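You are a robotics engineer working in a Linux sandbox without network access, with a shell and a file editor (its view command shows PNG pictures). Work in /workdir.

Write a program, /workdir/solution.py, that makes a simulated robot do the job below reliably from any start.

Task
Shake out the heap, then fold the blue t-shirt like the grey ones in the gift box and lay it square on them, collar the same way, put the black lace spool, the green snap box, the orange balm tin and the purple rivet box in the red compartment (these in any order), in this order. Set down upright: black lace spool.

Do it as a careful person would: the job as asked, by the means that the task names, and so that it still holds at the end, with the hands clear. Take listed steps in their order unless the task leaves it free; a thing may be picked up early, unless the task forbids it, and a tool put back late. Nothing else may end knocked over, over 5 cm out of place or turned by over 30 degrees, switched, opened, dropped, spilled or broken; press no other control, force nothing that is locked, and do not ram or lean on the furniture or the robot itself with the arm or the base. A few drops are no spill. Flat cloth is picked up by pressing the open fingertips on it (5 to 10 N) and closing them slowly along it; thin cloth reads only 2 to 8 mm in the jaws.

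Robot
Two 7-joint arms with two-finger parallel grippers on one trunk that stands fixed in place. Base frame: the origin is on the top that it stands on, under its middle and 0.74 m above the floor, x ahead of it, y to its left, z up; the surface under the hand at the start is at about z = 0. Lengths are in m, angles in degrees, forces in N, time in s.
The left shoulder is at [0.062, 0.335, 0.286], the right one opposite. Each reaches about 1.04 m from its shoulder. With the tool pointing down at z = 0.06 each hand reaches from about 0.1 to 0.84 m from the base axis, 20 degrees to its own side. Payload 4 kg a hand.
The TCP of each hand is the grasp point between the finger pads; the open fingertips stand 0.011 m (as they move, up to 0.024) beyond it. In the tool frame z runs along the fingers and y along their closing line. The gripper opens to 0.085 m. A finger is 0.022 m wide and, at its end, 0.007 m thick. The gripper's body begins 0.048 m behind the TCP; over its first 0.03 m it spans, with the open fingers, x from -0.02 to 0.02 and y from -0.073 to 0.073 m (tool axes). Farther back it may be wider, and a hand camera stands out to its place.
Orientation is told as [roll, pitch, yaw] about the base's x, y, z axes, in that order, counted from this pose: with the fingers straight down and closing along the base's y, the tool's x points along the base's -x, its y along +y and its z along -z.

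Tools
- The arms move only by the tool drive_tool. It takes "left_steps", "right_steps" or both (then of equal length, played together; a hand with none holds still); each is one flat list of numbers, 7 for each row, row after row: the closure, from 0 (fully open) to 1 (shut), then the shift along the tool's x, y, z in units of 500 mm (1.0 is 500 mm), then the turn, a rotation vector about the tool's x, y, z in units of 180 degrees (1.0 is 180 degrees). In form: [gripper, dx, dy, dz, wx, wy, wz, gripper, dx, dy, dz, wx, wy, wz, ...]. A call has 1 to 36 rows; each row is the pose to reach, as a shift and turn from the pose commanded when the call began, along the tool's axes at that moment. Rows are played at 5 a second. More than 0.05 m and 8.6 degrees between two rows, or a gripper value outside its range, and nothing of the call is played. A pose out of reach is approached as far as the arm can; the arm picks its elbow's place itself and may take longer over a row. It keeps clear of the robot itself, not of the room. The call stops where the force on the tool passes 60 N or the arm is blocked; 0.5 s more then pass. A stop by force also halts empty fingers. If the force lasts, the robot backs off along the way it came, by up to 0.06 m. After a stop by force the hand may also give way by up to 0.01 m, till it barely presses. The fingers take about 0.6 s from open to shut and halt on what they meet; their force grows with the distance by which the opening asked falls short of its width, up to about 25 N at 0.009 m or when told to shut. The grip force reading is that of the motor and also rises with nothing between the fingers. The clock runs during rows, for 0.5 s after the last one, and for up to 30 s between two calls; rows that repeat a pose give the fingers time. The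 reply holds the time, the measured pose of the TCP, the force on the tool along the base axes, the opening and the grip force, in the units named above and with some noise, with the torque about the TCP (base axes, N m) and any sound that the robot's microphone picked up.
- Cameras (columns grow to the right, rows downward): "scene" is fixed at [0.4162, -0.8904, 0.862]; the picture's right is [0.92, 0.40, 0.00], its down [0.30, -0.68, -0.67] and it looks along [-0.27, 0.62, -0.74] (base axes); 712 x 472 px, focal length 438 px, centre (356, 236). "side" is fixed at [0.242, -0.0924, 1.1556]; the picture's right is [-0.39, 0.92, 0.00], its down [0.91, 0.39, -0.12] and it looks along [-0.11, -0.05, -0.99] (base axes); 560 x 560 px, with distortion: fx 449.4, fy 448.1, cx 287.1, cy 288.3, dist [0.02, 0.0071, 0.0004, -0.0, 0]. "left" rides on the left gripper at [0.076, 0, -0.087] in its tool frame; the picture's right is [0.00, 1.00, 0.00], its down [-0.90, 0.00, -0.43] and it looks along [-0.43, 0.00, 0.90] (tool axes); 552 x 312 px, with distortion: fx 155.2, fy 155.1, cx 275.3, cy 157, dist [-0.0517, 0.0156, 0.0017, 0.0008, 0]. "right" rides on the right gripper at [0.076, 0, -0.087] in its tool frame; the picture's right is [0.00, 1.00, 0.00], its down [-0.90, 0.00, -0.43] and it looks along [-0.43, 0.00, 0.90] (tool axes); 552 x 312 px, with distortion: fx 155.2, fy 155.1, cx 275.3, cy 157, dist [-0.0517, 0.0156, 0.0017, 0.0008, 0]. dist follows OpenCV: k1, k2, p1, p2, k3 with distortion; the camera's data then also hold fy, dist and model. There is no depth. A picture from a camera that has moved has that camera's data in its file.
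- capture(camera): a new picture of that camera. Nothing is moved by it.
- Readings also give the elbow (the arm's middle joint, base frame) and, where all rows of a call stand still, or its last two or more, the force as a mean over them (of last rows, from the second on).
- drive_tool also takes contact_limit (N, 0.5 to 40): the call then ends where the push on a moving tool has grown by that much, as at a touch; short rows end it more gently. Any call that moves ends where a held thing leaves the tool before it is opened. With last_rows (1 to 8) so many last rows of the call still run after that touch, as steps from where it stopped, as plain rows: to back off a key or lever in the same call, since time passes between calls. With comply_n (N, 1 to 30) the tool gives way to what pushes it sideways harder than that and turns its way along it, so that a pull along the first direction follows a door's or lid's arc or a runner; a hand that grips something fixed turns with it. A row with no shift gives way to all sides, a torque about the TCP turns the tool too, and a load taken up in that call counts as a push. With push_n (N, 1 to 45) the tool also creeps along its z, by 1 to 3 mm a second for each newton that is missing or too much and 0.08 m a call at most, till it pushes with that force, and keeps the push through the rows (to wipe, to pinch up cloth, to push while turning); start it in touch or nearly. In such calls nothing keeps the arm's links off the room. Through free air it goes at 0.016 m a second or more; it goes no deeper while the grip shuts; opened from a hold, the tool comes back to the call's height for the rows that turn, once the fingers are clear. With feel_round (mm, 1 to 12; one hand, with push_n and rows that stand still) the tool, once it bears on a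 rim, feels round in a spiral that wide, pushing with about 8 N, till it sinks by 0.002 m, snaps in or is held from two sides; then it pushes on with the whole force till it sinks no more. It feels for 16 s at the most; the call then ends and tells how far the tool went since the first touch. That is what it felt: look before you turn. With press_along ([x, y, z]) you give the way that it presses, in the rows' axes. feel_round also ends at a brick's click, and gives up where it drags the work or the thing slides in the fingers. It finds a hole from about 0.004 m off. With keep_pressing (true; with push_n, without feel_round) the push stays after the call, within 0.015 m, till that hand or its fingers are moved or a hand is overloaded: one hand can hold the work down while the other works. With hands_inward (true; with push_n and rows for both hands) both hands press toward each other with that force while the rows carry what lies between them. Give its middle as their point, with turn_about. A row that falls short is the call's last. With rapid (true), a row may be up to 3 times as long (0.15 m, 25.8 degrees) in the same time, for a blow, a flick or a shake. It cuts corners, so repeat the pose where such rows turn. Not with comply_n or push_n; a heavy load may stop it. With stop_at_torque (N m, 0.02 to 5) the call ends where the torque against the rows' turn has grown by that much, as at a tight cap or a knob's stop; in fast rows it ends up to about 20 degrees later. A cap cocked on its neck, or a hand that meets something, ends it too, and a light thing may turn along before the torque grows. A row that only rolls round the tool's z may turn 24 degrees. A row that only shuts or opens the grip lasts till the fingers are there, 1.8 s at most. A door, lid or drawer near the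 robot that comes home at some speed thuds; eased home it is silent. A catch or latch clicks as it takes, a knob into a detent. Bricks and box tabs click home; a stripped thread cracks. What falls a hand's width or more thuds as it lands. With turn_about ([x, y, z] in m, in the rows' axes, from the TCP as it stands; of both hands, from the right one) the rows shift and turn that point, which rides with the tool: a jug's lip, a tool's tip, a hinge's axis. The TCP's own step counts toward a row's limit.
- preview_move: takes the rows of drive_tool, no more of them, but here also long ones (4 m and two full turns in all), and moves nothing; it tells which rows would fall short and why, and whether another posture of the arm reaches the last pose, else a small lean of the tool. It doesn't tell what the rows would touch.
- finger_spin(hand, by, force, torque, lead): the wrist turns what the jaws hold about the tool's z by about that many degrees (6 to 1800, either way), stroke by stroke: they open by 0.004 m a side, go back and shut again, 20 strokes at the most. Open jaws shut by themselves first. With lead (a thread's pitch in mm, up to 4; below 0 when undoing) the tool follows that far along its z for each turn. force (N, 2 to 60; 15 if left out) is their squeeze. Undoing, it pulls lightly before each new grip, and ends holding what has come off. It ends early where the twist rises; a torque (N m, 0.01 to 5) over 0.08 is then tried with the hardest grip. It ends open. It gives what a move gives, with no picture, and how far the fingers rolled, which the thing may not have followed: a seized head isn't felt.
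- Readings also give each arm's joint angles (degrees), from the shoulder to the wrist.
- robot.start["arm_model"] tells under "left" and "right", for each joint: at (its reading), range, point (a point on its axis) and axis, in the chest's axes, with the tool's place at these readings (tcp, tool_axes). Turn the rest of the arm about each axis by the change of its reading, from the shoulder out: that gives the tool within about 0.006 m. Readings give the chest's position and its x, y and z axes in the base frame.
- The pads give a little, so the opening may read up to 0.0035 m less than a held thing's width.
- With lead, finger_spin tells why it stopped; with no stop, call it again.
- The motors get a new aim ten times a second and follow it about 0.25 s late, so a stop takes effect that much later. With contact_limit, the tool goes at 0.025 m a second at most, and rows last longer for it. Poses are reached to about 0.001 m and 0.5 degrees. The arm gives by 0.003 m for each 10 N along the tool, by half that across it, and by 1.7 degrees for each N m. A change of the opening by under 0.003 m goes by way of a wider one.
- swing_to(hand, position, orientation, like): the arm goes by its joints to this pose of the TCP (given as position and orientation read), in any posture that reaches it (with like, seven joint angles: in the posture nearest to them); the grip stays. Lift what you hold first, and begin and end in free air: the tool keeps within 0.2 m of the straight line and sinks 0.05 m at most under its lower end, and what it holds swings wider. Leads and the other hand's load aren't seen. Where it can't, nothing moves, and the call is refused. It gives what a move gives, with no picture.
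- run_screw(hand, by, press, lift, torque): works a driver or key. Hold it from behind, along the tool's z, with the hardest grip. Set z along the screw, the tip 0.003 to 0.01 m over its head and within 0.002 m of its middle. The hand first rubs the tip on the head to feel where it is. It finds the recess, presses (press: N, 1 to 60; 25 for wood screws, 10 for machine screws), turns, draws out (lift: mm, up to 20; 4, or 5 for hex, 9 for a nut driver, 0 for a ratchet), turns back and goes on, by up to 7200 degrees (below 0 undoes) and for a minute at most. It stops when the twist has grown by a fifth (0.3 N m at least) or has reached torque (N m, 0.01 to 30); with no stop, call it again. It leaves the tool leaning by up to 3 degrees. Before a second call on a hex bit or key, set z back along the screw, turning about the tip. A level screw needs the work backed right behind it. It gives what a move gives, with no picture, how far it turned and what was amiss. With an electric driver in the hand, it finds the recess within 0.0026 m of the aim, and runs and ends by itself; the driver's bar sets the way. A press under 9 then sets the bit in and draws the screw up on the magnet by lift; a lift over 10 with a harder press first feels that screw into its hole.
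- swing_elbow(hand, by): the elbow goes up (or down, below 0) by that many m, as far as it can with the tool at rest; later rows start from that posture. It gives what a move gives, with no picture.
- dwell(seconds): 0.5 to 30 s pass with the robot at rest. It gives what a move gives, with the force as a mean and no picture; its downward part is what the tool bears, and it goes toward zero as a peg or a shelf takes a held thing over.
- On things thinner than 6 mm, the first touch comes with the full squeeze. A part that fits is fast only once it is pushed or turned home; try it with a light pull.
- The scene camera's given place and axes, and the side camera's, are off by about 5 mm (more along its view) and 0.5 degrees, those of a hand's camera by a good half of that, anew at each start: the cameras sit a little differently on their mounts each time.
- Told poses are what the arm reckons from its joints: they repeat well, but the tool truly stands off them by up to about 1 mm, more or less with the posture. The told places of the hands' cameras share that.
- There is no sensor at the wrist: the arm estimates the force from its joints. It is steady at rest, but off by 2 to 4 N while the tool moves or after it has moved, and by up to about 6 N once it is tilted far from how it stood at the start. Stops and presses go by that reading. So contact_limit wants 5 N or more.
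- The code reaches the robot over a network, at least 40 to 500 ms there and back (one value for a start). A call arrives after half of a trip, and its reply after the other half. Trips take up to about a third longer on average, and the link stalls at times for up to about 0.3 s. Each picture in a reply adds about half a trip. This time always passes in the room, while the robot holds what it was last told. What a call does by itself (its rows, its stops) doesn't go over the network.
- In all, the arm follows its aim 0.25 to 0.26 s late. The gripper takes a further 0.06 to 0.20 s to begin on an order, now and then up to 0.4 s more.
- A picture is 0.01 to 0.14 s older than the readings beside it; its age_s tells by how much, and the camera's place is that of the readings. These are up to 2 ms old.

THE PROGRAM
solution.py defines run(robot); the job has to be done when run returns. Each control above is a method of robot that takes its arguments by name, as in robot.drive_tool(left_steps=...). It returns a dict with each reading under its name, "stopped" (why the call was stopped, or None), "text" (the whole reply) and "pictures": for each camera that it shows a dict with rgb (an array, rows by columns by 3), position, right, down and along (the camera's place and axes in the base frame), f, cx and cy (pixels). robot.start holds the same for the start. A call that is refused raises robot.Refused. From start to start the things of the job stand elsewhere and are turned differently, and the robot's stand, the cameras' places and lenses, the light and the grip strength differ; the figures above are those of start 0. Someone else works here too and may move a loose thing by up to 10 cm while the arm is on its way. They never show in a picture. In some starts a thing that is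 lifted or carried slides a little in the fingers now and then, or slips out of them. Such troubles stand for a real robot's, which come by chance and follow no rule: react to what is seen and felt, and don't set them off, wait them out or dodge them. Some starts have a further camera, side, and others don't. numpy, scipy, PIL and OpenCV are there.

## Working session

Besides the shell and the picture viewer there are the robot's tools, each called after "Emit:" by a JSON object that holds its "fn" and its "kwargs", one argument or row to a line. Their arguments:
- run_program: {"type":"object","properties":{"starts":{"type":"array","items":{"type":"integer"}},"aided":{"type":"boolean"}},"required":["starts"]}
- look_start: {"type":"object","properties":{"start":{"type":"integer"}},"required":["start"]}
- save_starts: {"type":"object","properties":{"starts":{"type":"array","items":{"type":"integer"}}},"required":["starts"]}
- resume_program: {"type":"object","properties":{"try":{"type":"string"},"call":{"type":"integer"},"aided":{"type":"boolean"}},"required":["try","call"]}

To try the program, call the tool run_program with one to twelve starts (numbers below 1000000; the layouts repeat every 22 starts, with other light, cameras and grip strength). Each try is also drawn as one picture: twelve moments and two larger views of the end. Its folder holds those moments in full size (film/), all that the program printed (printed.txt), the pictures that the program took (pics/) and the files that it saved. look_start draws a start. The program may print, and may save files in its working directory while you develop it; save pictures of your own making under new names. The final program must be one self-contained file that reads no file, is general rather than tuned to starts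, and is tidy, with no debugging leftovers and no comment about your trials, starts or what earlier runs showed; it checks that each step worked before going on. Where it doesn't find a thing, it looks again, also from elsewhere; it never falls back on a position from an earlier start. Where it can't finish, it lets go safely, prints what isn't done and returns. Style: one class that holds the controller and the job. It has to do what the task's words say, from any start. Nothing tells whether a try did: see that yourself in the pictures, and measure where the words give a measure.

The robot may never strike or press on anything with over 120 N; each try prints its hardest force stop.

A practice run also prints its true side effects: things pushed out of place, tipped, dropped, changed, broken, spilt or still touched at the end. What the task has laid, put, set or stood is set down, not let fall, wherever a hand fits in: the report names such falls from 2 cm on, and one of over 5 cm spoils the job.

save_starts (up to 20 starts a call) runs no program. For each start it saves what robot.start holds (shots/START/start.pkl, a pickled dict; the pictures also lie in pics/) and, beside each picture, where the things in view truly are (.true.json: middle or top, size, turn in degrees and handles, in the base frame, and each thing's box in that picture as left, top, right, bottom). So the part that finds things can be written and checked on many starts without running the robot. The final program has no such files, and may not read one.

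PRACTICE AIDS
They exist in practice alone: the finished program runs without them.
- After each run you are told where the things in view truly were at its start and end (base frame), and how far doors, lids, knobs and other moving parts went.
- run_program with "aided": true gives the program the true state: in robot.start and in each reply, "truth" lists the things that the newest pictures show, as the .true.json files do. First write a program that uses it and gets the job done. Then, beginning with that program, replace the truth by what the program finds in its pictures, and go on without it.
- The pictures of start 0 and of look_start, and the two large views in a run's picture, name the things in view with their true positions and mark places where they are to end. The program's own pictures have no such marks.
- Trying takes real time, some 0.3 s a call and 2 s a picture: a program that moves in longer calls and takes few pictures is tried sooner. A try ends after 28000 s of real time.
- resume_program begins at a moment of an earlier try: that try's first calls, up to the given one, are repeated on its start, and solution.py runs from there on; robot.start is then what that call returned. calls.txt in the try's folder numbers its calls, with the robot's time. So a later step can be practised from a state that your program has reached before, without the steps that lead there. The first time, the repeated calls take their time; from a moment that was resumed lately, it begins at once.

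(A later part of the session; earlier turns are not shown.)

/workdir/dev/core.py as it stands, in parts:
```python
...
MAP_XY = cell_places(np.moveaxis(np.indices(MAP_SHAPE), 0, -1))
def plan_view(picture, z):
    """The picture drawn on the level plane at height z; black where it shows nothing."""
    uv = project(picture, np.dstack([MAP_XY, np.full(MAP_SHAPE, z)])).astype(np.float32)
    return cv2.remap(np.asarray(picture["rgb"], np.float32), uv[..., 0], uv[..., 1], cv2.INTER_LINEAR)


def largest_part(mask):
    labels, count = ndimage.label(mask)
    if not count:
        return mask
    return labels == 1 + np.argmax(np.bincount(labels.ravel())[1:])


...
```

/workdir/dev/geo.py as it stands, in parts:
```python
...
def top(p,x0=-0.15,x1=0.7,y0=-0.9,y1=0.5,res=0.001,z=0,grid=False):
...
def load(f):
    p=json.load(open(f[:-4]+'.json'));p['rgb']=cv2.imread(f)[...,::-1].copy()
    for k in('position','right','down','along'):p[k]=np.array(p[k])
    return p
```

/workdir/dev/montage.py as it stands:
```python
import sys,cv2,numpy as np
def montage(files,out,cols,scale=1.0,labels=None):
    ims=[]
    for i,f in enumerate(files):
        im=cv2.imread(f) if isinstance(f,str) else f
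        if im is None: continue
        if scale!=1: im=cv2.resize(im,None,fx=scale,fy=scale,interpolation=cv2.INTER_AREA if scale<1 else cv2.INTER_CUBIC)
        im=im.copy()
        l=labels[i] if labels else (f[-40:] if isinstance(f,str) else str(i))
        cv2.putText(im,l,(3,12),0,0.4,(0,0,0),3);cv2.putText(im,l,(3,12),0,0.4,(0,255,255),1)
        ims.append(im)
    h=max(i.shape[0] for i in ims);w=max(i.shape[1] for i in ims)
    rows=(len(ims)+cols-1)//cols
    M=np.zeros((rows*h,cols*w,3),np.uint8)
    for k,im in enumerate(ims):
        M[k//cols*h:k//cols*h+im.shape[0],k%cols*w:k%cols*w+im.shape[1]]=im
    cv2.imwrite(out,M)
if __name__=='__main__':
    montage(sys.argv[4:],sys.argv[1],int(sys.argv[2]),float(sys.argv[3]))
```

Emit:
{"fn": "run_program", "kwargs": {
  "starts": [0,1,2,5,7,11,12,14,17,18],
  "aided": true
}}

```text
start 0: the program ran to its end; ended at 147 s after 51 calls; force stops 0; side effects: none; picture: runs/005_start0/film.png
truly, at the start (base frame, m): blue t-shirt middle [0.143, -0.165, 0.03], its own corners (two of the hem, then the upper outer ends) [[0.069, -0.196, 0.002], [0.152, -0.194, 0.005], [0.186, -0.239, 0.001], [0.045, -0.128, 0.001]], the middle of its top edge [0.235, -0.123, 0.009], 18% lying open; black lace spool middle [0.055, 0.185, 0.029], turned -90.0 degrees; red compartment top [0.273, -0.534, 0.004], turned -76.0 degrees; green snap box middle [0.127, 0.185, 0.022], turned -90.0 degrees; orange balm tin middle [0.199, 0.185, 0.021], turned -90.0 degrees; purple rivet box middle [0.271, 0.185, 0.022], turned -90.0 degrees
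truly, at the end (base frame, m): blue t-shirt middle [0.57, -0.111, 0.015], its own corners (two of the hem, then the upper outer ends) [[0.619, 0.132, 0.002], [0.621, 0.099, 0.012], [0.457, -0.225, 0.001], [0.445, -0.149, 0.004]], the middle of its top edge [0.616, -0.334, 0.012], 34% lying open; black lace spool middle [0.055, 0.185, 0.029], turned -90.0 degrees; red compartment top [0.273, -0.534, 0.004], turned -76.0 degrees; green snap box middle [0.127, 0.185, 0.022], turned -90.0 degrees; orange balm tin middle [0.199, 0.185, 0.021], turned -90.0 degrees; purple rivet box middle [0.271, 0.185, 0.022], turned -90.0 degrees

start 1: the program ran to its end; ended at 148 s after 51 calls; force stops 0; side effects: none; picture: runs/005_start1/film.png
truly, at the start (base frame, m): blue t-shirt middle [0.154, -0.157, 0.03], its own corners (two of the hem, then the upper outer ends) [[0.233, -0.145, 0.002], [0.152, -0.127, 0.005], [0.13, -0.074, 0.001], [0.24, -0.216, 0.001]], the middle of its top edge [0.054, -0.174, 0.009], 17% lying open; black lace spool middle [0.055, 0.185, 0.029], turned -90.0 degrees; red compartment top [0.318, -0.587, 0.004], turned -89.0 degrees; green snap box middle [0.127, 0.185, 0.022], turned -90.0 degrees; orange balm tin middle [0.199, 0.185, 0.021], turned -90.0 degrees; purple rivet box middle [0.271, 0.185, 0.022], turned -90.0 degrees
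truly, at the end (base frame, m): blue t-shirt middle [0.548, -0.072, 0.008], its own corners (two of the hem, then the upper outer ends) [[0.622, -0.381, 0.003], [0.409, -0.174, 0.002], [0.565, 0.146, 0.004], [0.404, -0.144, 0.001]], the middle of its top edge [0.511, 0.104, 0.002], 53% lying open; black lace spool middle [0.055, 0.185, 0.029], turned -90.0 degrees; red compartment top [0.318, -0.587, 0.004], turned -89.0 degrees; green snap box middle [0.127, 0.185, 0.022], turned -90.0 degrees; orange balm tin middle [0.199, 0.185, 0.021], turned -90.0 degrees; purple rivet box middle [0.271, 0.185, 0.022], turned -90.0 degrees

start 2: the program ran to its end; ended at 143 s after 51 calls; force stops 0; side effects: none; picture: runs/005_start2/film.png
truly, at the start (base frame, m): blue t-shirt middle [0.142, -0.157, 0.03], its own corners (two of the hem, then the upper outer ends) [[0.086, -0.1, 0.002], [0.118, -0.176, 0.005], [0.088, -0.225, 0.001], [0.139, -0.052, 0.001]], the middle of its top edge [0.214, -0.228, 0.009], 18% lying open; black lace spool middle [0.055, 0.185, 0.029], turned -90.0 degrees; red compartment top [0.294, -0.616, 0.004], turned -108.0 degrees; green snap box middle [0.127, 0.185, 0.022], turned -90.0 degrees; orange balm tin middle [0.199, 0.185, 0.021], turned -90.0 degrees; purple rivet box middle [0.271, 0.185, 0.022], turned -90.0 degrees
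truly, at the end (base frame, m): blue t-shirt middle [0.532, -0.11, 0.01], its own corners (two of the hem, then the upper outer ends) [[0.577, 0.154, 0.002], [0.503, 0.056, 0.002], [0.564, -0.309, 0.001], [0.328, -0.094, 0.001]], the middle of its top edge [0.492, -0.306, 0.002], 52% lying open; black lace spool middle [0.055, 0.185, 0.029], turned -90.0 degrees; red compartment top [0.294, -0.616, 0.004], turned -108.0 degrees; green snap box middle [0.127, 0.185, 0.022], turned -90.0 degrees; orange balm tin middle [0.199, 0.185, 0.021], turned -90.0 degrees; purple rivet box middle [0.271, 0.185, 0.022], turned -90.0 degrees

start 5: the program ran to its end; ended at 143 s after 51 calls; force stops 0; side effects: none; picture: runs/005_start5/film.png
truly, at the start (base frame, m): blue t-shirt middle [0.154, -0.157, 0.03], its own corners (two of the hem, then the upper outer ends) [[0.234, -0.151, 0.002], [0.155, -0.127, 0.005], [0.137, -0.073, 0.001], [0.236, -0.223, 0.001]], the middle of its top edge [0.053, -0.167, 0.009], 17% lying open; black lace spool middle [0.055, 0.185, 0.029], turned -90.0 degrees; red compartment top [0.294, -0.592, 0.004], turned -95.0 degrees; green snap box middle [0.127, 0.185, 0.022], turned -90.0 degrees; orange balm tin middle [0.199, 0.185, 0.021], turned -90.0 degrees; purple rivet box middle [0.271, 0.185, 0.022], turned -90.0 degrees; gift tray middle [0.163, 0.185, 0.007], turned -90.0 degrees
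truly, at the end (base frame, m): blue t-shirt middle [0.515, -0.081, 0.007], its own corners (two of the hem, then the upper outer ends) [[0.606, -0.369, 0.002], [0.472, -0.156, 0.002], [0.609, 0.173, 0.013], [0.308, -0.183, 0.001]], the middle of its top edge [0.411, 0.081, 0.003], 65% lying open; black lace spool middle [0.055, 0.185, 0.029], turned -90.0 degrees; red compartment top [0.294, -0.592, 0.004], turned -95.0 degrees; green snap box middle [0.127, 0.185, 0.022], turned -90.0 degrees; orange balm tin middle [0.199, 0.185, 0.021], turned -90.0 degrees; purple rivet box middle [0.271, 0.185, 0.022], turned -90.0 degrees

start 7: the program ran to its end; ended at 158 s after 51 calls; force stops 0; side effects: none; picture: runs/005_start7/film.png
truly, at the start (base frame, m): blue t-shirt middle [0.15, -0.154, 0.03], its own corners (two of the hem, then the upper outer ends) [[0.197, -0.089, 0.002], [0.127, -0.133, 0.005], [0.074, -0.112, 0.001], [0.253, -0.134, 0.001]], the middle of its top edge [0.092, -0.237, 0.009], 18% lying open; black lace spool middle [0.055, 0.185, 0.029], turned -90.0 degrees; red compartment top [0.287, -0.581, 0.004], turned -98.0 degrees; green snap box middle [0.127, 0.185, 0.022], turned -90.0 degrees; orange balm tin middle [0.199, 0.185, 0.021], turned -90.0 degrees; purple rivet box middle [0.271, 0.185, 0.022], turned -90.0 degrees
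truly, at the end (base frame, m): blue t-shirt middle [0.541, -0.116, 0.009], its own corners (two of the hem, then the upper outer ends) [[0.439, 0.061, 0.002], [0.581, 0.145, 0.011], [0.364, -0.135, 0.001], [0.529, -0.322, 0.001]], the middle of its top edge [0.554, -0.315, 0.008], 53% lying open; black lace spool middle [0.055, 0.185, 0.029], turned -90.0 degrees; red compartment top [0.287, -0.581, 0.004], turned -98.0 degrees; green snap box middle [0.127, 0.185, 0.022], turned -90.0 degrees; orange balm tin middle [0.199, 0.185, 0.021], turned -90.0 degrees; purple rivet box middle [0.271, 0.185, 0.022], turned -90.0 degrees

start 11: the program ran to its end; ended at 153 s after 51 calls; force stops 0; side effects: none; picture: runs/005_start11/film.png
truly, at the start (base frame, m): blue t-shirt middle [0.143, -0.156, 0.03], its own corners (two of the hem, then the upper outer ends) [[0.101, -0.087, 0.002], [0.115, -0.169, 0.005], [0.075, -0.209, 0.001], [0.165, -0.053, 0.001]], the middle of its top edge [0.197, -0.241, 0.009], 17% lying open; black lace spool middle [0.055, 0.185, 0.029], turned -90.0 degrees; red compartment top [0.27, -0.574, 0.004], turned -89.0 degrees; green snap box middle [0.127, 0.185, 0.022], turned -90.0 degrees; orange balm tin middle [0.199, 0.185, 0.021], turned -90.0 degrees; purple rivet box middle [0.271, 0.185, 0.022], turned -90.0 degrees; gift tray middle [0.163, 0.185, 0.007], turned -90.0 degrees
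truly, at the end (base frame, m): blue t-shirt middle [0.586, -0.046, 0.016], its own corners (two of the hem, then the upper outer ends) [[0.636, 0.17, 0.002], [0.433, -0.045, 0.002], [0.635, -0.33, 0.005], [0.606, 0.159, 0.035]], the middle of its top edge [0.627, -0.061, 0.002], 34% lying open; black lace spool middle [0.055, 0.185, 0.029], turned -90.0 degrees; red compartment top [0.27, -0.574, 0.004], turned -89.0 degrees; green snap box middle [0.127, 0.185, 0.022], turned -90.0 degrees; orange balm tin middle [0.199, 0.185, 0.021], turned -90.0 degrees; purple rivet box middle [0.271, 0.185, 0.022], turned -90.0 degrees

start 12: the program ran to its end; ended at 151 s after 51 calls; force stops 0; side effects: none; picture: runs/005_start12/film.png
truly, at the start (base frame, m): blue t-shirt middle [0.141, -0.161, 0.03], its own corners (two of the hem, then the upper outer ends) [[0.063, -0.143, 0.002], [0.132, -0.19, 0.005], [0.133, -0.247, 0.001], [0.083, -0.074, 0.001]], the middle of its top edge [0.24, -0.181, 0.009], 18% lying open; black lace spool middle [0.055, 0.185, 0.029], turned -90.0 degrees; red compartment top [0.319, -0.537, 0.004], turned -78.0 degrees; green snap box middle [0.127, 0.185, 0.022], turned -90.0 degrees; orange balm tin middle [0.199, 0.185, 0.021], turned -90.0 degrees; purple rivet box middle [0.271, 0.185, 0.022], turned -90.0 degrees; gift tray middle [0.163, 0.185, 0.007], turned -90.0 degrees
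truly, at the end (base frame, m): blue t-shirt middle [0.533, -0.092, 0.009], its own corners (two of the hem, then the upper outer ends) [[0.622, -0.391, 0.014], [0.39, -0.157, 0.028], [0.602, 0.182, 0.002], [0.381, -0.194, 0.001]], the middle of its top edge [0.471, 0.062, 0.002], 50% lying open; black lace spool middle [0.055, 0.185, 0.029], turned -90.0 degrees; red compartment top [0.319, -0.537, 0.004], turned -78.0 degrees; green snap box middle [0.127, 0.185, 0.022], turned -90.0 degrees; orange balm tin middle [0.199, 0.185, 0.021], turned -90.0 degrees; purple rivet box middle [0.271, 0.185, 0.022], turned -90.0 degrees

start 14: the program ran to its end; ended at 139 s after 51 calls; force stops 0; side effects: none; picture: runs/005_start14/film.png
truly, at the start (base frame, m): blue t-shirt middle [0.148, -0.167, 0.03], its own corners (two of the hem, then the upper outer ends) [[0.127, -0.244, 0.002], [0.177, -0.178, 0.005], [0.234, -0.179, 0.001], [0.059, -0.221, 0.001]], the middle of its top edge [0.173, -0.069, 0.009], 18% lying open; black lace spool middle [0.055, 0.185, 0.029], turned -90.0 degrees; red compartment top [0.271, -0.599, 0.004], turned -103.0 degrees; green snap box middle [0.127, 0.185, 0.022], turned -90.0 degrees; orange balm tin middle [0.199, 0.185, 0.021], turned -90.0 degrees; purple rivet box middle [0.271, 0.185, 0.022], turned -90.0 degrees
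truly, at the end (base frame, m): blue t-shirt middle [0.585, -0.125, 0.015], its own corners (two of the hem, then the upper outer ends) [[0.607, 0.116, 0.002], [0.551, 0.112, 0.002], [0.503, -0.279, 0.01], [0.458, -0.232, 0.002]], the middle of its top edge [0.612, -0.298, 0.005], 32% lying open; black lace spool middle [0.055, 0.185, 0.029], turned -90.0 degrees; red compartment top [0.271, -0.599, 0.004], turned -103.0 degrees; green snap box middle [0.127, 0.185, 0.022], turned -90.0 degrees; orange balm tin middle [0.199, 0.185, 0.021], turned -90.0 degrees; purple rivet box middle [0.271, 0.185, 0.022], turned -90.0 degrees

start 17: the program ran to its end; ended at 141 s after 51 calls; force stops 0; side effects: none; picture: runs/005_start17/film.png
truly, at the start (base frame, m): blue t-shirt middle [0.154, -0.163, 0.03], its own corners (two of the hem, then the upper outer ends) [[0.209, -0.221, 0.002], [0.178, -0.145, 0.005], [0.209, -0.096, 0.001], [0.155, -0.268, 0.001]], the middle of its top edge [0.083, -0.091, 0.009], 18% lying open; black lace spool middle [0.055, 0.185, 0.029], turned -90.0 degrees; red compartment top [0.324, -0.594, 0.004], turned -101.0 degrees; green snap box middle [0.127, 0.185, 0.022], turned -90.0 degrees; orange balm tin middle [0.199, 0.185, 0.021], turned -90.0 degrees; purple rivet box middle [0.271, 0.185, 0.022], turned -90.0 degrees
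truly, at the end (base frame, m): blue t-shirt middle [0.535, -0.09, 0.008], its own corners (two of the hem, then the upper outer ends) [[0.443, -0.145, 0.002], [0.62, -0.37, 0.007], [0.335, -0.19, 0.009], [0.665, 0.171, 0.017]], the middle of its top edge [0.428, 0.058, 0.002], 60% lying open; black lace spool middle [0.055, 0.185, 0.029], turned -90.0 degrees; red compartment top [0.324, -0.594, 0.004], turned -101.0 degrees; green snap box middle [0.127, 0.185, 0.022], turned -90.0 degrees; orange balm tin middle [0.199, 0.185, 0.021], turned -90.0 degrees; purple rivet box middle [0.271, 0.185, 0.022], turned -90.0 degrees

start 18: the program ran to its end; ended at 146 s after 51 calls; force stops 0; side effects: none; picture: runs/005_start18/film.png
truly, at the start (base frame, m): blue t-shirt middle [0.141, -0.16, 0.03], its own corners (two of the hem, then the upper outer ends) [[0.066, -0.132, 0.002], [0.128, -0.187, 0.005], [0.121, -0.244, 0.001], [0.095, -0.066, 0.001]], the middle of its top edge [0.237, -0.194, 0.009], 18% lying open; black lace spool middle [0.055, 0.185, 0.029], turned -90.0 degrees; red compartment top [0.275, -0.539, 0.004], turned -85.0 degrees; green snap box middle [0.127, 0.185, 0.022], turned -90.0 degrees; orange balm tin middle [0.199, 0.185, 0.021], turned -90.0 degrees; purple rivet box middle [0.271, 0.185, 0.022], turned -90.0 degrees; gift tray middle [0.163, 0.185, 0.007], turned -90.0 degrees
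truly, at the end (base frame, m): blue t-shirt middle [0.559, -0.116, 0.01], its own corners (two of the hem, then the upper outer ends) [[0.577, 0.053, 0.007], [0.502, 0.066, 0.002], [0.616, -0.306, 0.016], [0.348, -0.171, 0.009]], the middle of its top edge [0.581, -0.308, 0.016], 50% lying open; black lace spool middle [0.055, 0.185, 0.029], turned -90.0 degrees; red compartment top [0.275, -0.539, 0.004], turned -85.0 degrees; green snap box middle [0.127, 0.185, 0.022], turned -90.0 degrees; orange balm tin middle [0.199, 0.185, 0.021], turned -90.0 degrees; purple rivet box middle [0.271, 0.185, 0.022], turned -90.0 degrees
```

```bash
cd /workdir/runs; ls; for d in 005*; do tail -n 3 $d/log.txt | head -1 | cut -c1-40; done
```

```text
003_start0
004_start0
004_start1
004_start2
004_start3
005_start0
005_start1
005_start11
005_start12
005_start14
005_start17
005_start18
005_start2
005_start5
005_start7
#49 drive t=146.4/959  | l [0.428 0.0506
#49 drive t=147.5/964  | l [0.4297 0.050
#49 drive t=152.4/1111  | l [0.4288 0.04
#49 drive t=150.3/958  | l [0.4272 0.048
#49 drive t=138.4/978  | l [0.4307 0.048
#49 drive t=140.7/877  | l [0.4298 0.049
#49 drive t=145.8/1032  | l [0.4287 0.04
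#49 drive t=142.7/941  | l [0.4313 0.049
#49 drive t=142.9/956  | l [0.4299 0.049
#49 drive t=156.7/991  | l [0.4282 0.050
```

```bash
cd /workdir/dev; cat > sheet.py <<'E'
import sys,glob,cv2,re,numpy as np
from montage import montage
# usage: sheet.py run pattern cols scale x0 x1 y0 y1 [starts]
run,pat,cols,scale=sys.argv[1],sys.argv[2],int(sys.argv[3]),float(sys.argv[4]);x0,x1,y0,y1=map(float,sys.argv[5:9])
only=sys.argv[9].split(',') if len(sys.argv)>9 else None
L=[];N=[]
for d in sorted(glob.glob(f'../runs/{run}_*'),key=lambda d:int(re.search(r'start(\d+)',d).group(1))):
    s=re.search(r'start(\d+)',d).group(1)
    if only and s not in only: continue
    for f in sorted(glob.glob(d+'/v*.jpg')):
        if not re.search(pat,f.split('/')[-1]): continue
        im=cv2.imread(f);L.append(im[int((0.72-x1)*1000):int((0.72-x0)*1000),int((0.42-y1)*1000):int((0.42-y0)*1000)]);N.append(s+' '+f.split('/')[-1][1:-4])
montage(L,'m1.png',cols,scale,N);print(len(L))
E
python3 sheet.py 005 'trail|51_diag' 4 0.47 0.28 0.72 -0.72 0.22 0,1,2,5,7,11,14; sed -n 1,22p ../runs/005_start0/log.txt | cut -c1-250; grep -h -E "pinched|length" ../runs/005_start{0,1,2,5,7,11,12,14,17,18}/log.txt | tr -d '[]' | awk '{printf "%s ",$2} NR%7==0{print ""}'; grep -h -E "STOP|TEXT" ../runs/005*/log.txt | cut -c1-200 | sort | uniq -c | head
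```

```text
28
#1 swing t=8.8/6  | l [0.4201 0.1996 0.3998] [0 0 0] F[-1.2 1.3 -0.5] w0.0851 g0.0 q[21 10 2 79 0 92 -19] 
#2 swing t=17.6/12  | r [0.3297 -0.2502 0.4004] [0 0 0] F[-0.4 -0.9 0.8] w0.0851 g0.0 q[12 -4 -4 94 0 91 -16] 
#3 cap right [[0.069, -0.196, 0.002], [0.152, -0.194, 0.005], [0.186, -0.239, 0.001], [0.045, -0.128, 0.001]] [0.235, -0.123, 0.009] 0.18 0.088
#4 drive t=20.4/19  | r [0.2414 -0.143 0.0466] [9 -3 -3] F[1.7 -0.7 1.1] w0.0429 g0.3 q[38 28 -10 136 12 21 -49] 
#5 drive t=21.4/29  | r [0.2416 -0.143 0.0264] [10 -3 -3] F[1.2 -0.5 2.9] w0.0429 g0.3 q[40 32 -7 137 14 16 -50] 
#6 drive t=24.4/61  | r [0.2418 -0.1436 0.0265] [10 -3 -3] F[1.7 -0.7 6.1] w0.0083 g15.7 q[40 32 -7 137 14 16 -50] 
pinched [0.0083]
#7 drive t=28.4/106  | l [0.4194 0.3307 0.3994] [0 0 0] F[-0.9 0.3 0.3] w0.0851 g0.1 q[8 6 10 83 -1 91 1] | r [0.4594 0.0003 0.6575] [40 34 29] F[0.4 0.5 -0.8] w0.008 g14.5 q[28 6 -14 51 2 79 -1] 
#8 drive t=32.1/139  | r [0.4581 0.0004 0.6579] [40 35 29] F[0.0 0.7 0.4] w0.008 g14.3 q[27 5 -15 52 3 78 -1] 
#9 cap scene [[0.476, -0.043, 0.204], [0.446, -0.041, 0.225], [0.493, 0.034, 0.431], [0.439, 0.05, 0.389]] [0.47, 0.014, 0.639] 0.08 0.662
#10 drive t=38.5/206  | r [0.5187 -0.68 0.0427] [-90 0 0] F[-0.1 -0.1 0.4] w0.0072 g12.0 q[-26 53 21 77 -21 54 -38] 
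#11 drive t=41.9/242  | l [0.4317 -0.0986 0.4423] [0 5 -6] F[-0.2 0.9 -0.4] w0.0851 g0.1 q[47 33 -6 36 3 102 -50] 
#12 cap left [[0.546, -0.282, 0.002], [0.506, -0.27, 0.004], [0.529, -0.493, 0.001], [0.54, -0.403, 0.033]] [0.522, -0.682, 0.017] 0.27 0.053
length 0.426
#13 drive t=43.3/255  | r [0.5187 -0.6796 0.0432] [-90 0 0] F[0.6 -0.1 1.2] w0.0432 g0.0 q[-26 53 21 77 -21 54 -38] 
#14 drive t=44.5/261  | r [0.5194 -0.6795 0.1438] [-90 0 0] F[0.1 0.1 -0.2] w0.0432 g0.1 q[-25 45 24 72 -18 66 -40] 
#15 drive t=47.9/265  | l [0.4201 0.3293 0.4002] [0 0 0] F[-1.2 0.6 0.3] w0.0851 g0.0 q[6 6 7 83 -1 91 1] 
#16 drive t=53.5/274  | r [0.5138 -0.2694 0.0453] [90 0 0] F[0.9 0.1 1.0] w0.0432 g0.0 q[-6 42 -20 103 22 39 63] 
#17 drive t=54.5/284  | r [0.5137 -0.2691 0.0271] [90 0 0] F[0.7 -1.0 5.2] w0.0432 g0.1 q[-5 44 -19 104 23 36 62] 
#18 drive t=57.7/320  | r [0.5146 -0.2687 0.0295] [90 0 0] F[0.1 -0.2 6.8] w0.0077 g14.3 q[-5 44 -19 103 23 36 62] 
pinched [0.0077]
#19 drive t=62.3/370  | l [0.4196 0.3303 0.3999] [0 0 0] F[-0.3 0.9 -1.7] w0.0851 g0.1 q[6 6 7 83 -1 91 1] | r [0.4617 -0.0015 0.6563] [40 34 29] F[0.8 0.3 0.2] w0.0067 g11.1 q[12 7 -34 51 7 78 -3] 
0.0083 0.426 0.0077 0.454 0.0064 0.478 0.0045 
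0.0109 0.358 0.004 0.538 0.0043 0.523 0.0065 
0.0071 0.26 0.004 0.513 0.0044 0.455 0.0071 
0.0101 0.343 0.0036 0.523 0.0031 0.532 0.0041 
0.0046 0.475 0.0035 0.519 0.0059 0.47 0.0063 
0.0053 0.046 0.0017 0.426 0.0044 0.418 0.0061 
0.0043 0.247 0.0039 0.537 0.0047 0.543 0.0035 
0.0064 0.424 0.0048 0.444 0.0076 0.431 0.0085 
0.0057 0.4 0.0044 0.497 0.0036 0.539 0.0044 
0.0067 0.25 0.0036 0.48 0.0053 0.443 0.0048 
```

View /workdir/dev/m1.png

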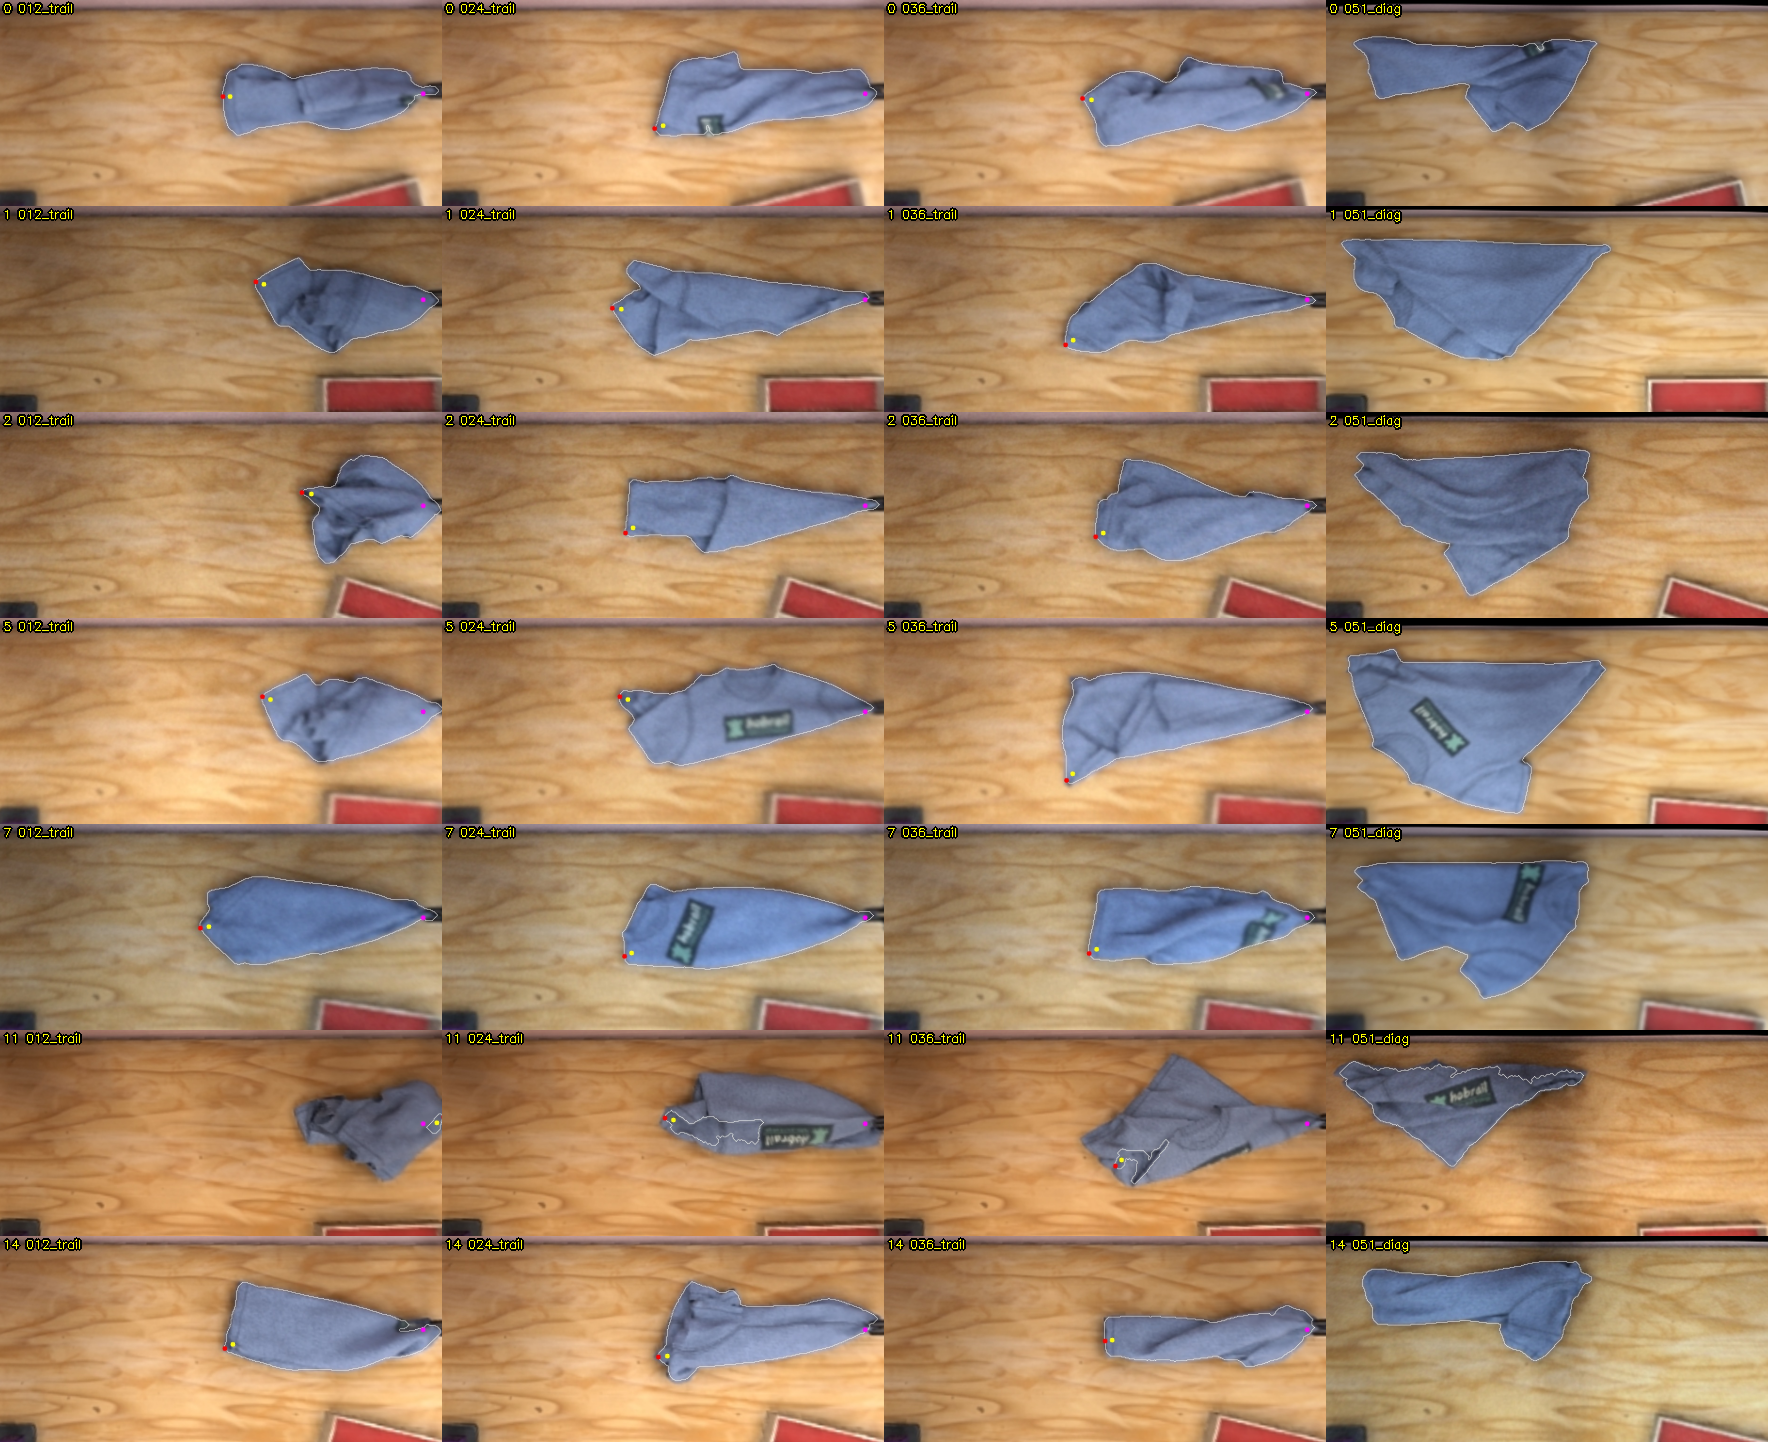

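```bash
cd /workdir/dev; for s in 0 1 2 5 7 12 17 18; do grep -h "cap scene" ../runs/005_start$s/log.txt | head -3 | python3 -c "
import sys,re
for l in sys.stdin:
    v=[float(x) for x in re.findall(r'-?\d+\.\d+',l)];print([v[i] for i in (2,5,8,11,14)],end=' ')
print()"; done; python3 -c "
from geo import *
from montage import montage
import glob
L=[]
for s in (5,17,12,18):
    f=sorted(glob.glob(f'../runs/005_start{s}/pics/*left.png'))
    L+=[top(load(f[-1]),0.25,0.72,-0.45,0.25,0.0008,0.003,grid=(s==5))]
montage(L,'m1.png',2,1)
"
```

```text
[0.204, 0.225, 0.431, 0.389, 0.639] [0.6, 0.631, 0.273, 0.243, 0.203] [0.147, 0.19, 0.446, 0.374, 0.643] 
[0.476, 0.328, 0.264, 0.486, 0.39] [0.084, 0.257, 0.651, 0.129, 0.378] [0.66, 0.346, 0.096, 0.336, 0.232] 
[0.396, 0.486, 0.41, 0.569, 0.504] [0.657, 0.364, 0.116, 0.272, 0.173] [0.114, 0.244, 0.576, 0.24, 0.517] 
[0.48, 0.332, 0.267, 0.489, 0.397] [0.093, 0.27, 0.655, 0.128, 0.38] [0.639, 0.348, 0.105, 0.245, 0.131] 
[0.351, 0.171, 0.172, 0.628, 0.383] [0.335, 0.658, 0.255, 0.087, 0.155] [0.203, 0.12, 0.303, 0.539, 0.584] 
[0.399, 0.48, 0.411, 0.548, 0.528] [0.091, 0.263, 0.662, 0.136, 0.383] [0.661, 0.337, 0.088, 0.284, 0.167] 
[0.534, 0.598, 0.643, 0.215, 0.385] [0.259, 0.132, 0.218, 0.597, 0.47] [0.331, 0.644, 0.284, 0.102, 0.167] 
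[0.399, 0.49, 0.411, 0.56, 0.509] [0.674, 0.351, 0.117, 0.277, 0.183] [0.141, 0.248, 0.634, 0.34, 0.619] 
```

View /workdir/dev/m1.png

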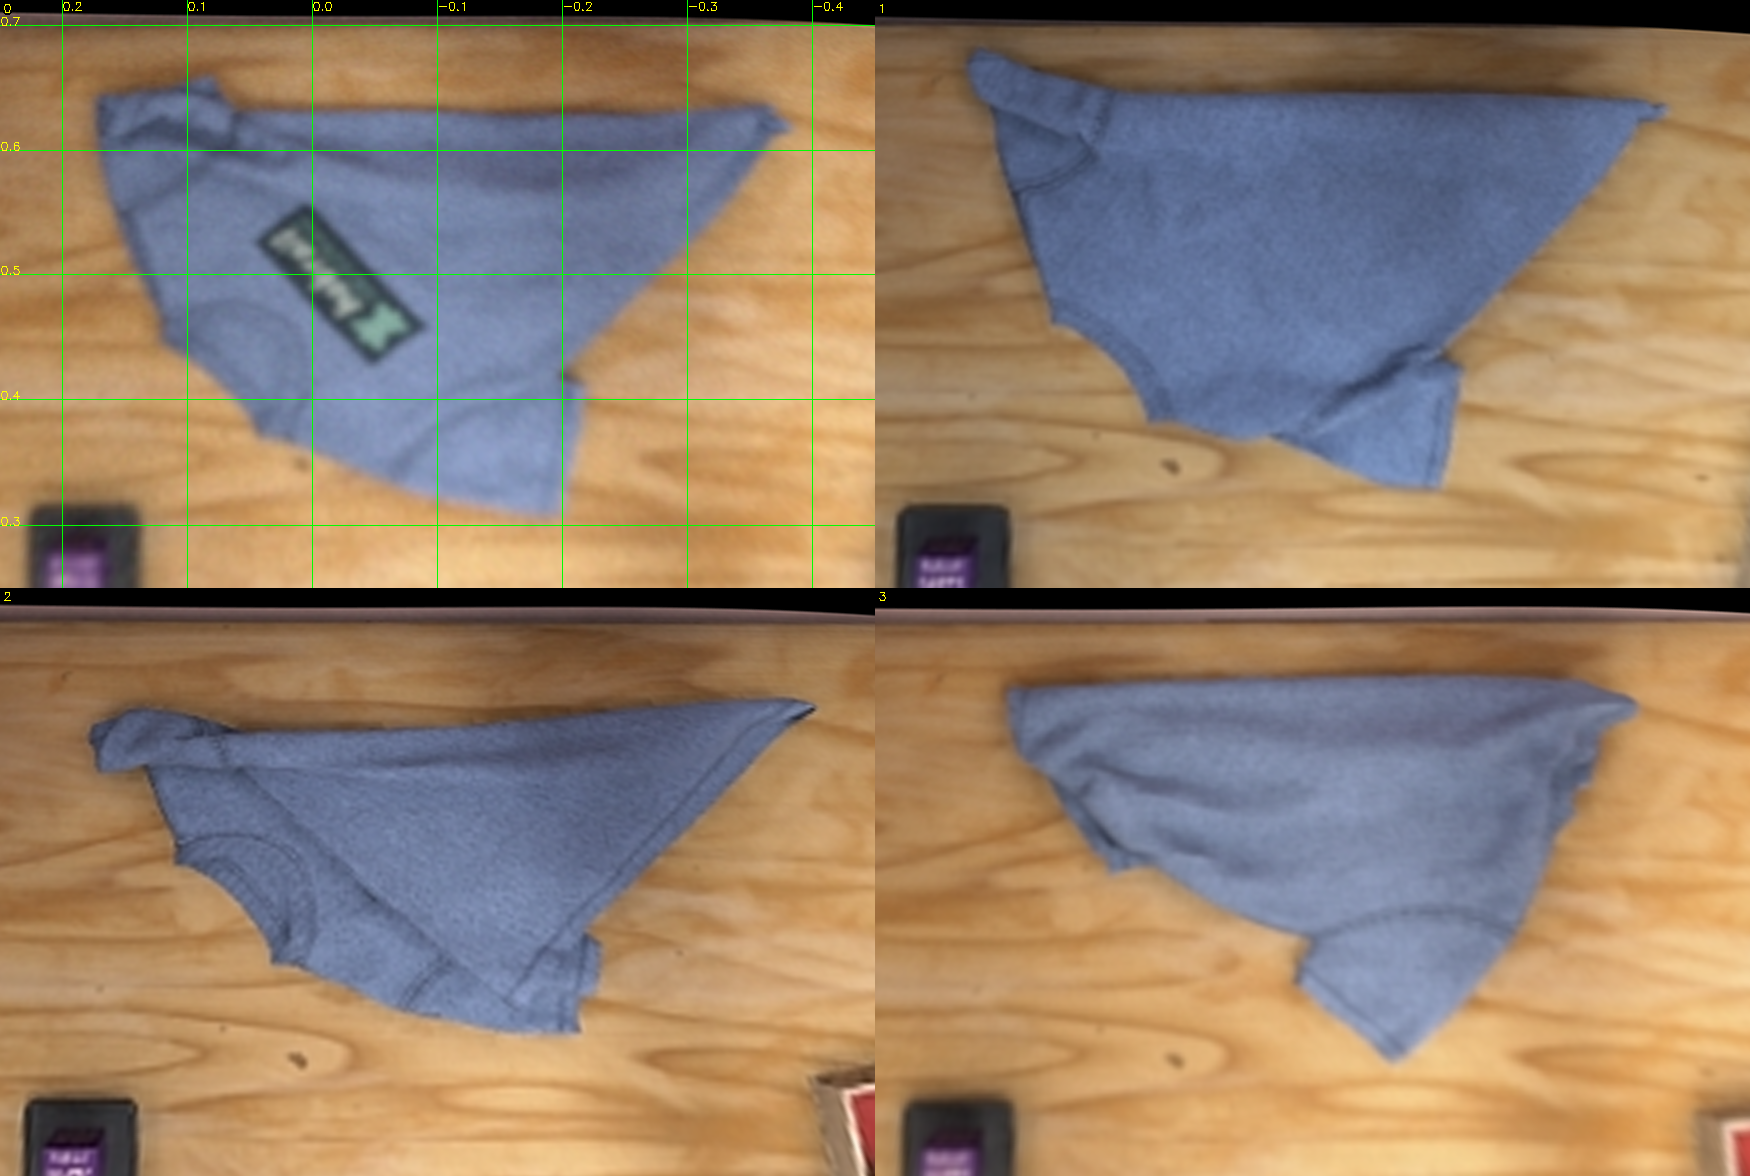

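```bash
cd /workdir/dev; cat > stats.py <<'E'
from geo import load
import core as C, numpy as np, glob, cv2, re
for d in sorted(glob.glob('../runs/005*')):
  for h in('left','right'):
    f=sorted(glob.glob(d+f'/pics/*{h}.png'))[-1]
    p=load(f);v=C.plan_view(p,0.003);X,Y=C.MAP_XY[...,0],C.MAP_XY[...,1]
    L=np.log(cv2.GaussianBlur(v,(0,0),1)+4);u=L[...,2]-L[...,0];w=L[...,1]-(L[...,0]+L[...,2])/2;l=L.mean(-1)
    ok=(v.min(-1)>0)&(X>0.12)&(X<0.69)&(Y>-0.8)&(Y<0.4)
    u0=np.percentile(u[ok],30);wood=ok&(abs(u-u0)<0.15);w0=np.median(w[wood]);l0=np.median(l[wood])
    sh=C.ndimage.binary_erosion(C.largest_part(ok&(u-u0>0.55)&(X>0.35)),iterations=4)
    tray=(abs(Y-0.155)<0.005)&(X>0.15)&(X<0.3)&(v.min(-1)>0)
    fin=np.log(p['rgb'][285:305,240:310].reshape(-1,3).mean(0)+4)
    S=lambda m:'%.2f %.2f %.2f'%(np.median(u[m])-u0,np.median(w[m])-w0,np.median(l[m])-l0)
    print(d[-7:],h[0],'wood %.2f %.2f %.2f sd %.2f'%(u0,w0,l0,np.percentile(u[ok&(u-u0<0.4)],97)-u0),'shirt',S(sh),np.round(np.percentile(u[sh]-u0,[8,92]),2),'tray',S(tray),'fin %.2f %.2f'%(fin[2]-fin[0]-u0,fin.mean()-l0))
E
python3 stats.py
```

```text
_start0 l wood -0.64 0.05 4.98 sd 0.27 shirt 0.99 -0.13 -0.21 [0.96 1.02] tray 0.58 -0.08 -0.84 fin 0.35 -1.85
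_start0 r wood -0.57 0.06 4.90 sd 0.24 shirt 1.01 -0.13 -0.18 [0.97 1.04] tray 0.68 -0.08 -0.84 fin 0.38 -1.78
_start1 l wood -0.61 0.06 4.91 sd 0.28 shirt 1.02 -0.13 -0.19 [0.99 1.03] tray 0.63 -0.09 -0.93 fin 0.39 -1.91
_start1 r wood -0.60 0.08 5.02 sd 0.26 shirt 1.01 -0.13 -0.17 [1.   1.03] tray 0.69 -0.09 -0.88 fin 0.37 -1.74
start11 l wood -0.84 0.07 4.85 sd 0.28 shirt 1.02 -0.14 -0.26 [0.92 1.06] tray 0.70 -0.10 -0.81 fin 0.33 -1.99
start11 r wood -0.77 0.07 4.92 sd 0.26 shirt 1.01 -0.14 -0.28 [0.93 1.05] tray 0.68 -0.09 -0.74 fin 0.33 -1.72
start12 l wood -0.66 0.07 4.93 sd 0.28 shirt 1.01 -0.13 -0.13 [0.99 1.03] tray 0.68 -0.09 -0.76 fin 0.39 -1.96
start12 r wood -0.63 0.08 4.93 sd 0.28 shirt 1.01 -0.13 -0.12 [0.99 1.03] tray 0.68 -0.09 -0.78 fin 0.35 -1.85
start14 l wood -0.67 0.06 5.14 sd 0.34 shirt 0.97 -0.14 -0.20 [0.94 1.  ] tray 0.58 -0.09 -0.87 fin 0.34 -1.79
start14 r wood -0.51 0.09 5.00 sd 0.26 shirt 1.00 -0.13 -0.20 [0.97 1.03] tray 0.69 -0.09 -0.88 fin 0.42 -1.57
start17 l wood -0.56 0.07 4.95 sd 0.28 shirt 1.02 -0.13 -0.19 [0.99 1.03] tray 0.66 -0.09 -0.93 fin 0.42 -2.02
start17 r wood -0.70 0.07 4.86 sd 0.27 shirt 1.02 -0.14 -0.17 [1.   1.04] tray 0.56 -0.09 -0.78 fin 0.33 -1.79
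start18 l wood -0.70 0.08 5.02 sd 0.32 shirt 0.96 -0.13 -0.09 [0.95 0.98] tray 0.63 -0.10 -0.83 fin 0.37 -1.74
start18 r wood -0.70 0.08 5.07 sd 0.33 shirt 0.97 -0.13 -0.08 [0.95 0.98] tray 0.54 -0.09 -0.76 fin 0.37 -1.55
_start2 l wood -0.62 0.06 4.96 sd 0.28 shirt 1.01 -0.13 -0.19 [0.98 1.04] tray 0.64 -0.09 -0.89 fin 0.39 -1.85
_start2 r wood -0.65 0.07 4.93 sd 0.27 shirt 1.02 -0.13 -0.18 [0.99 1.05] tray 0.62 -0.08 -0.77 fin 0.38 -1.64
_start5 l wood -0.64 0.07 5.03 sd 0.29 shirt 0.97 -0.12 -0.14 [0.94 0.99] tray 0.61 -0.09 -0.84 fin 0.38 -1.81
_start5 r wood -0.61 0.08 5.06 sd 0.27 shirt 0.97 -0.12 -0.14 [0.95 0.99] tray 0.67 -0.09 -0.81 fin 0.36 -1.61
_start7 l wood -0.46 0.06 5.04 sd 0.29 shirt 1.01 -0.12 -0.19 [0.95 1.03] tray 0.49 -0.07 -0.92 fin 0.46 -1.92
_start7 r wood -0.47 0.07 4.95 sd 0.26 shirt 1.02 -0.12 -0.19 [0.98 1.04] tray 0.66 -0.08 -0.84 fin 0.44 -1.63
```

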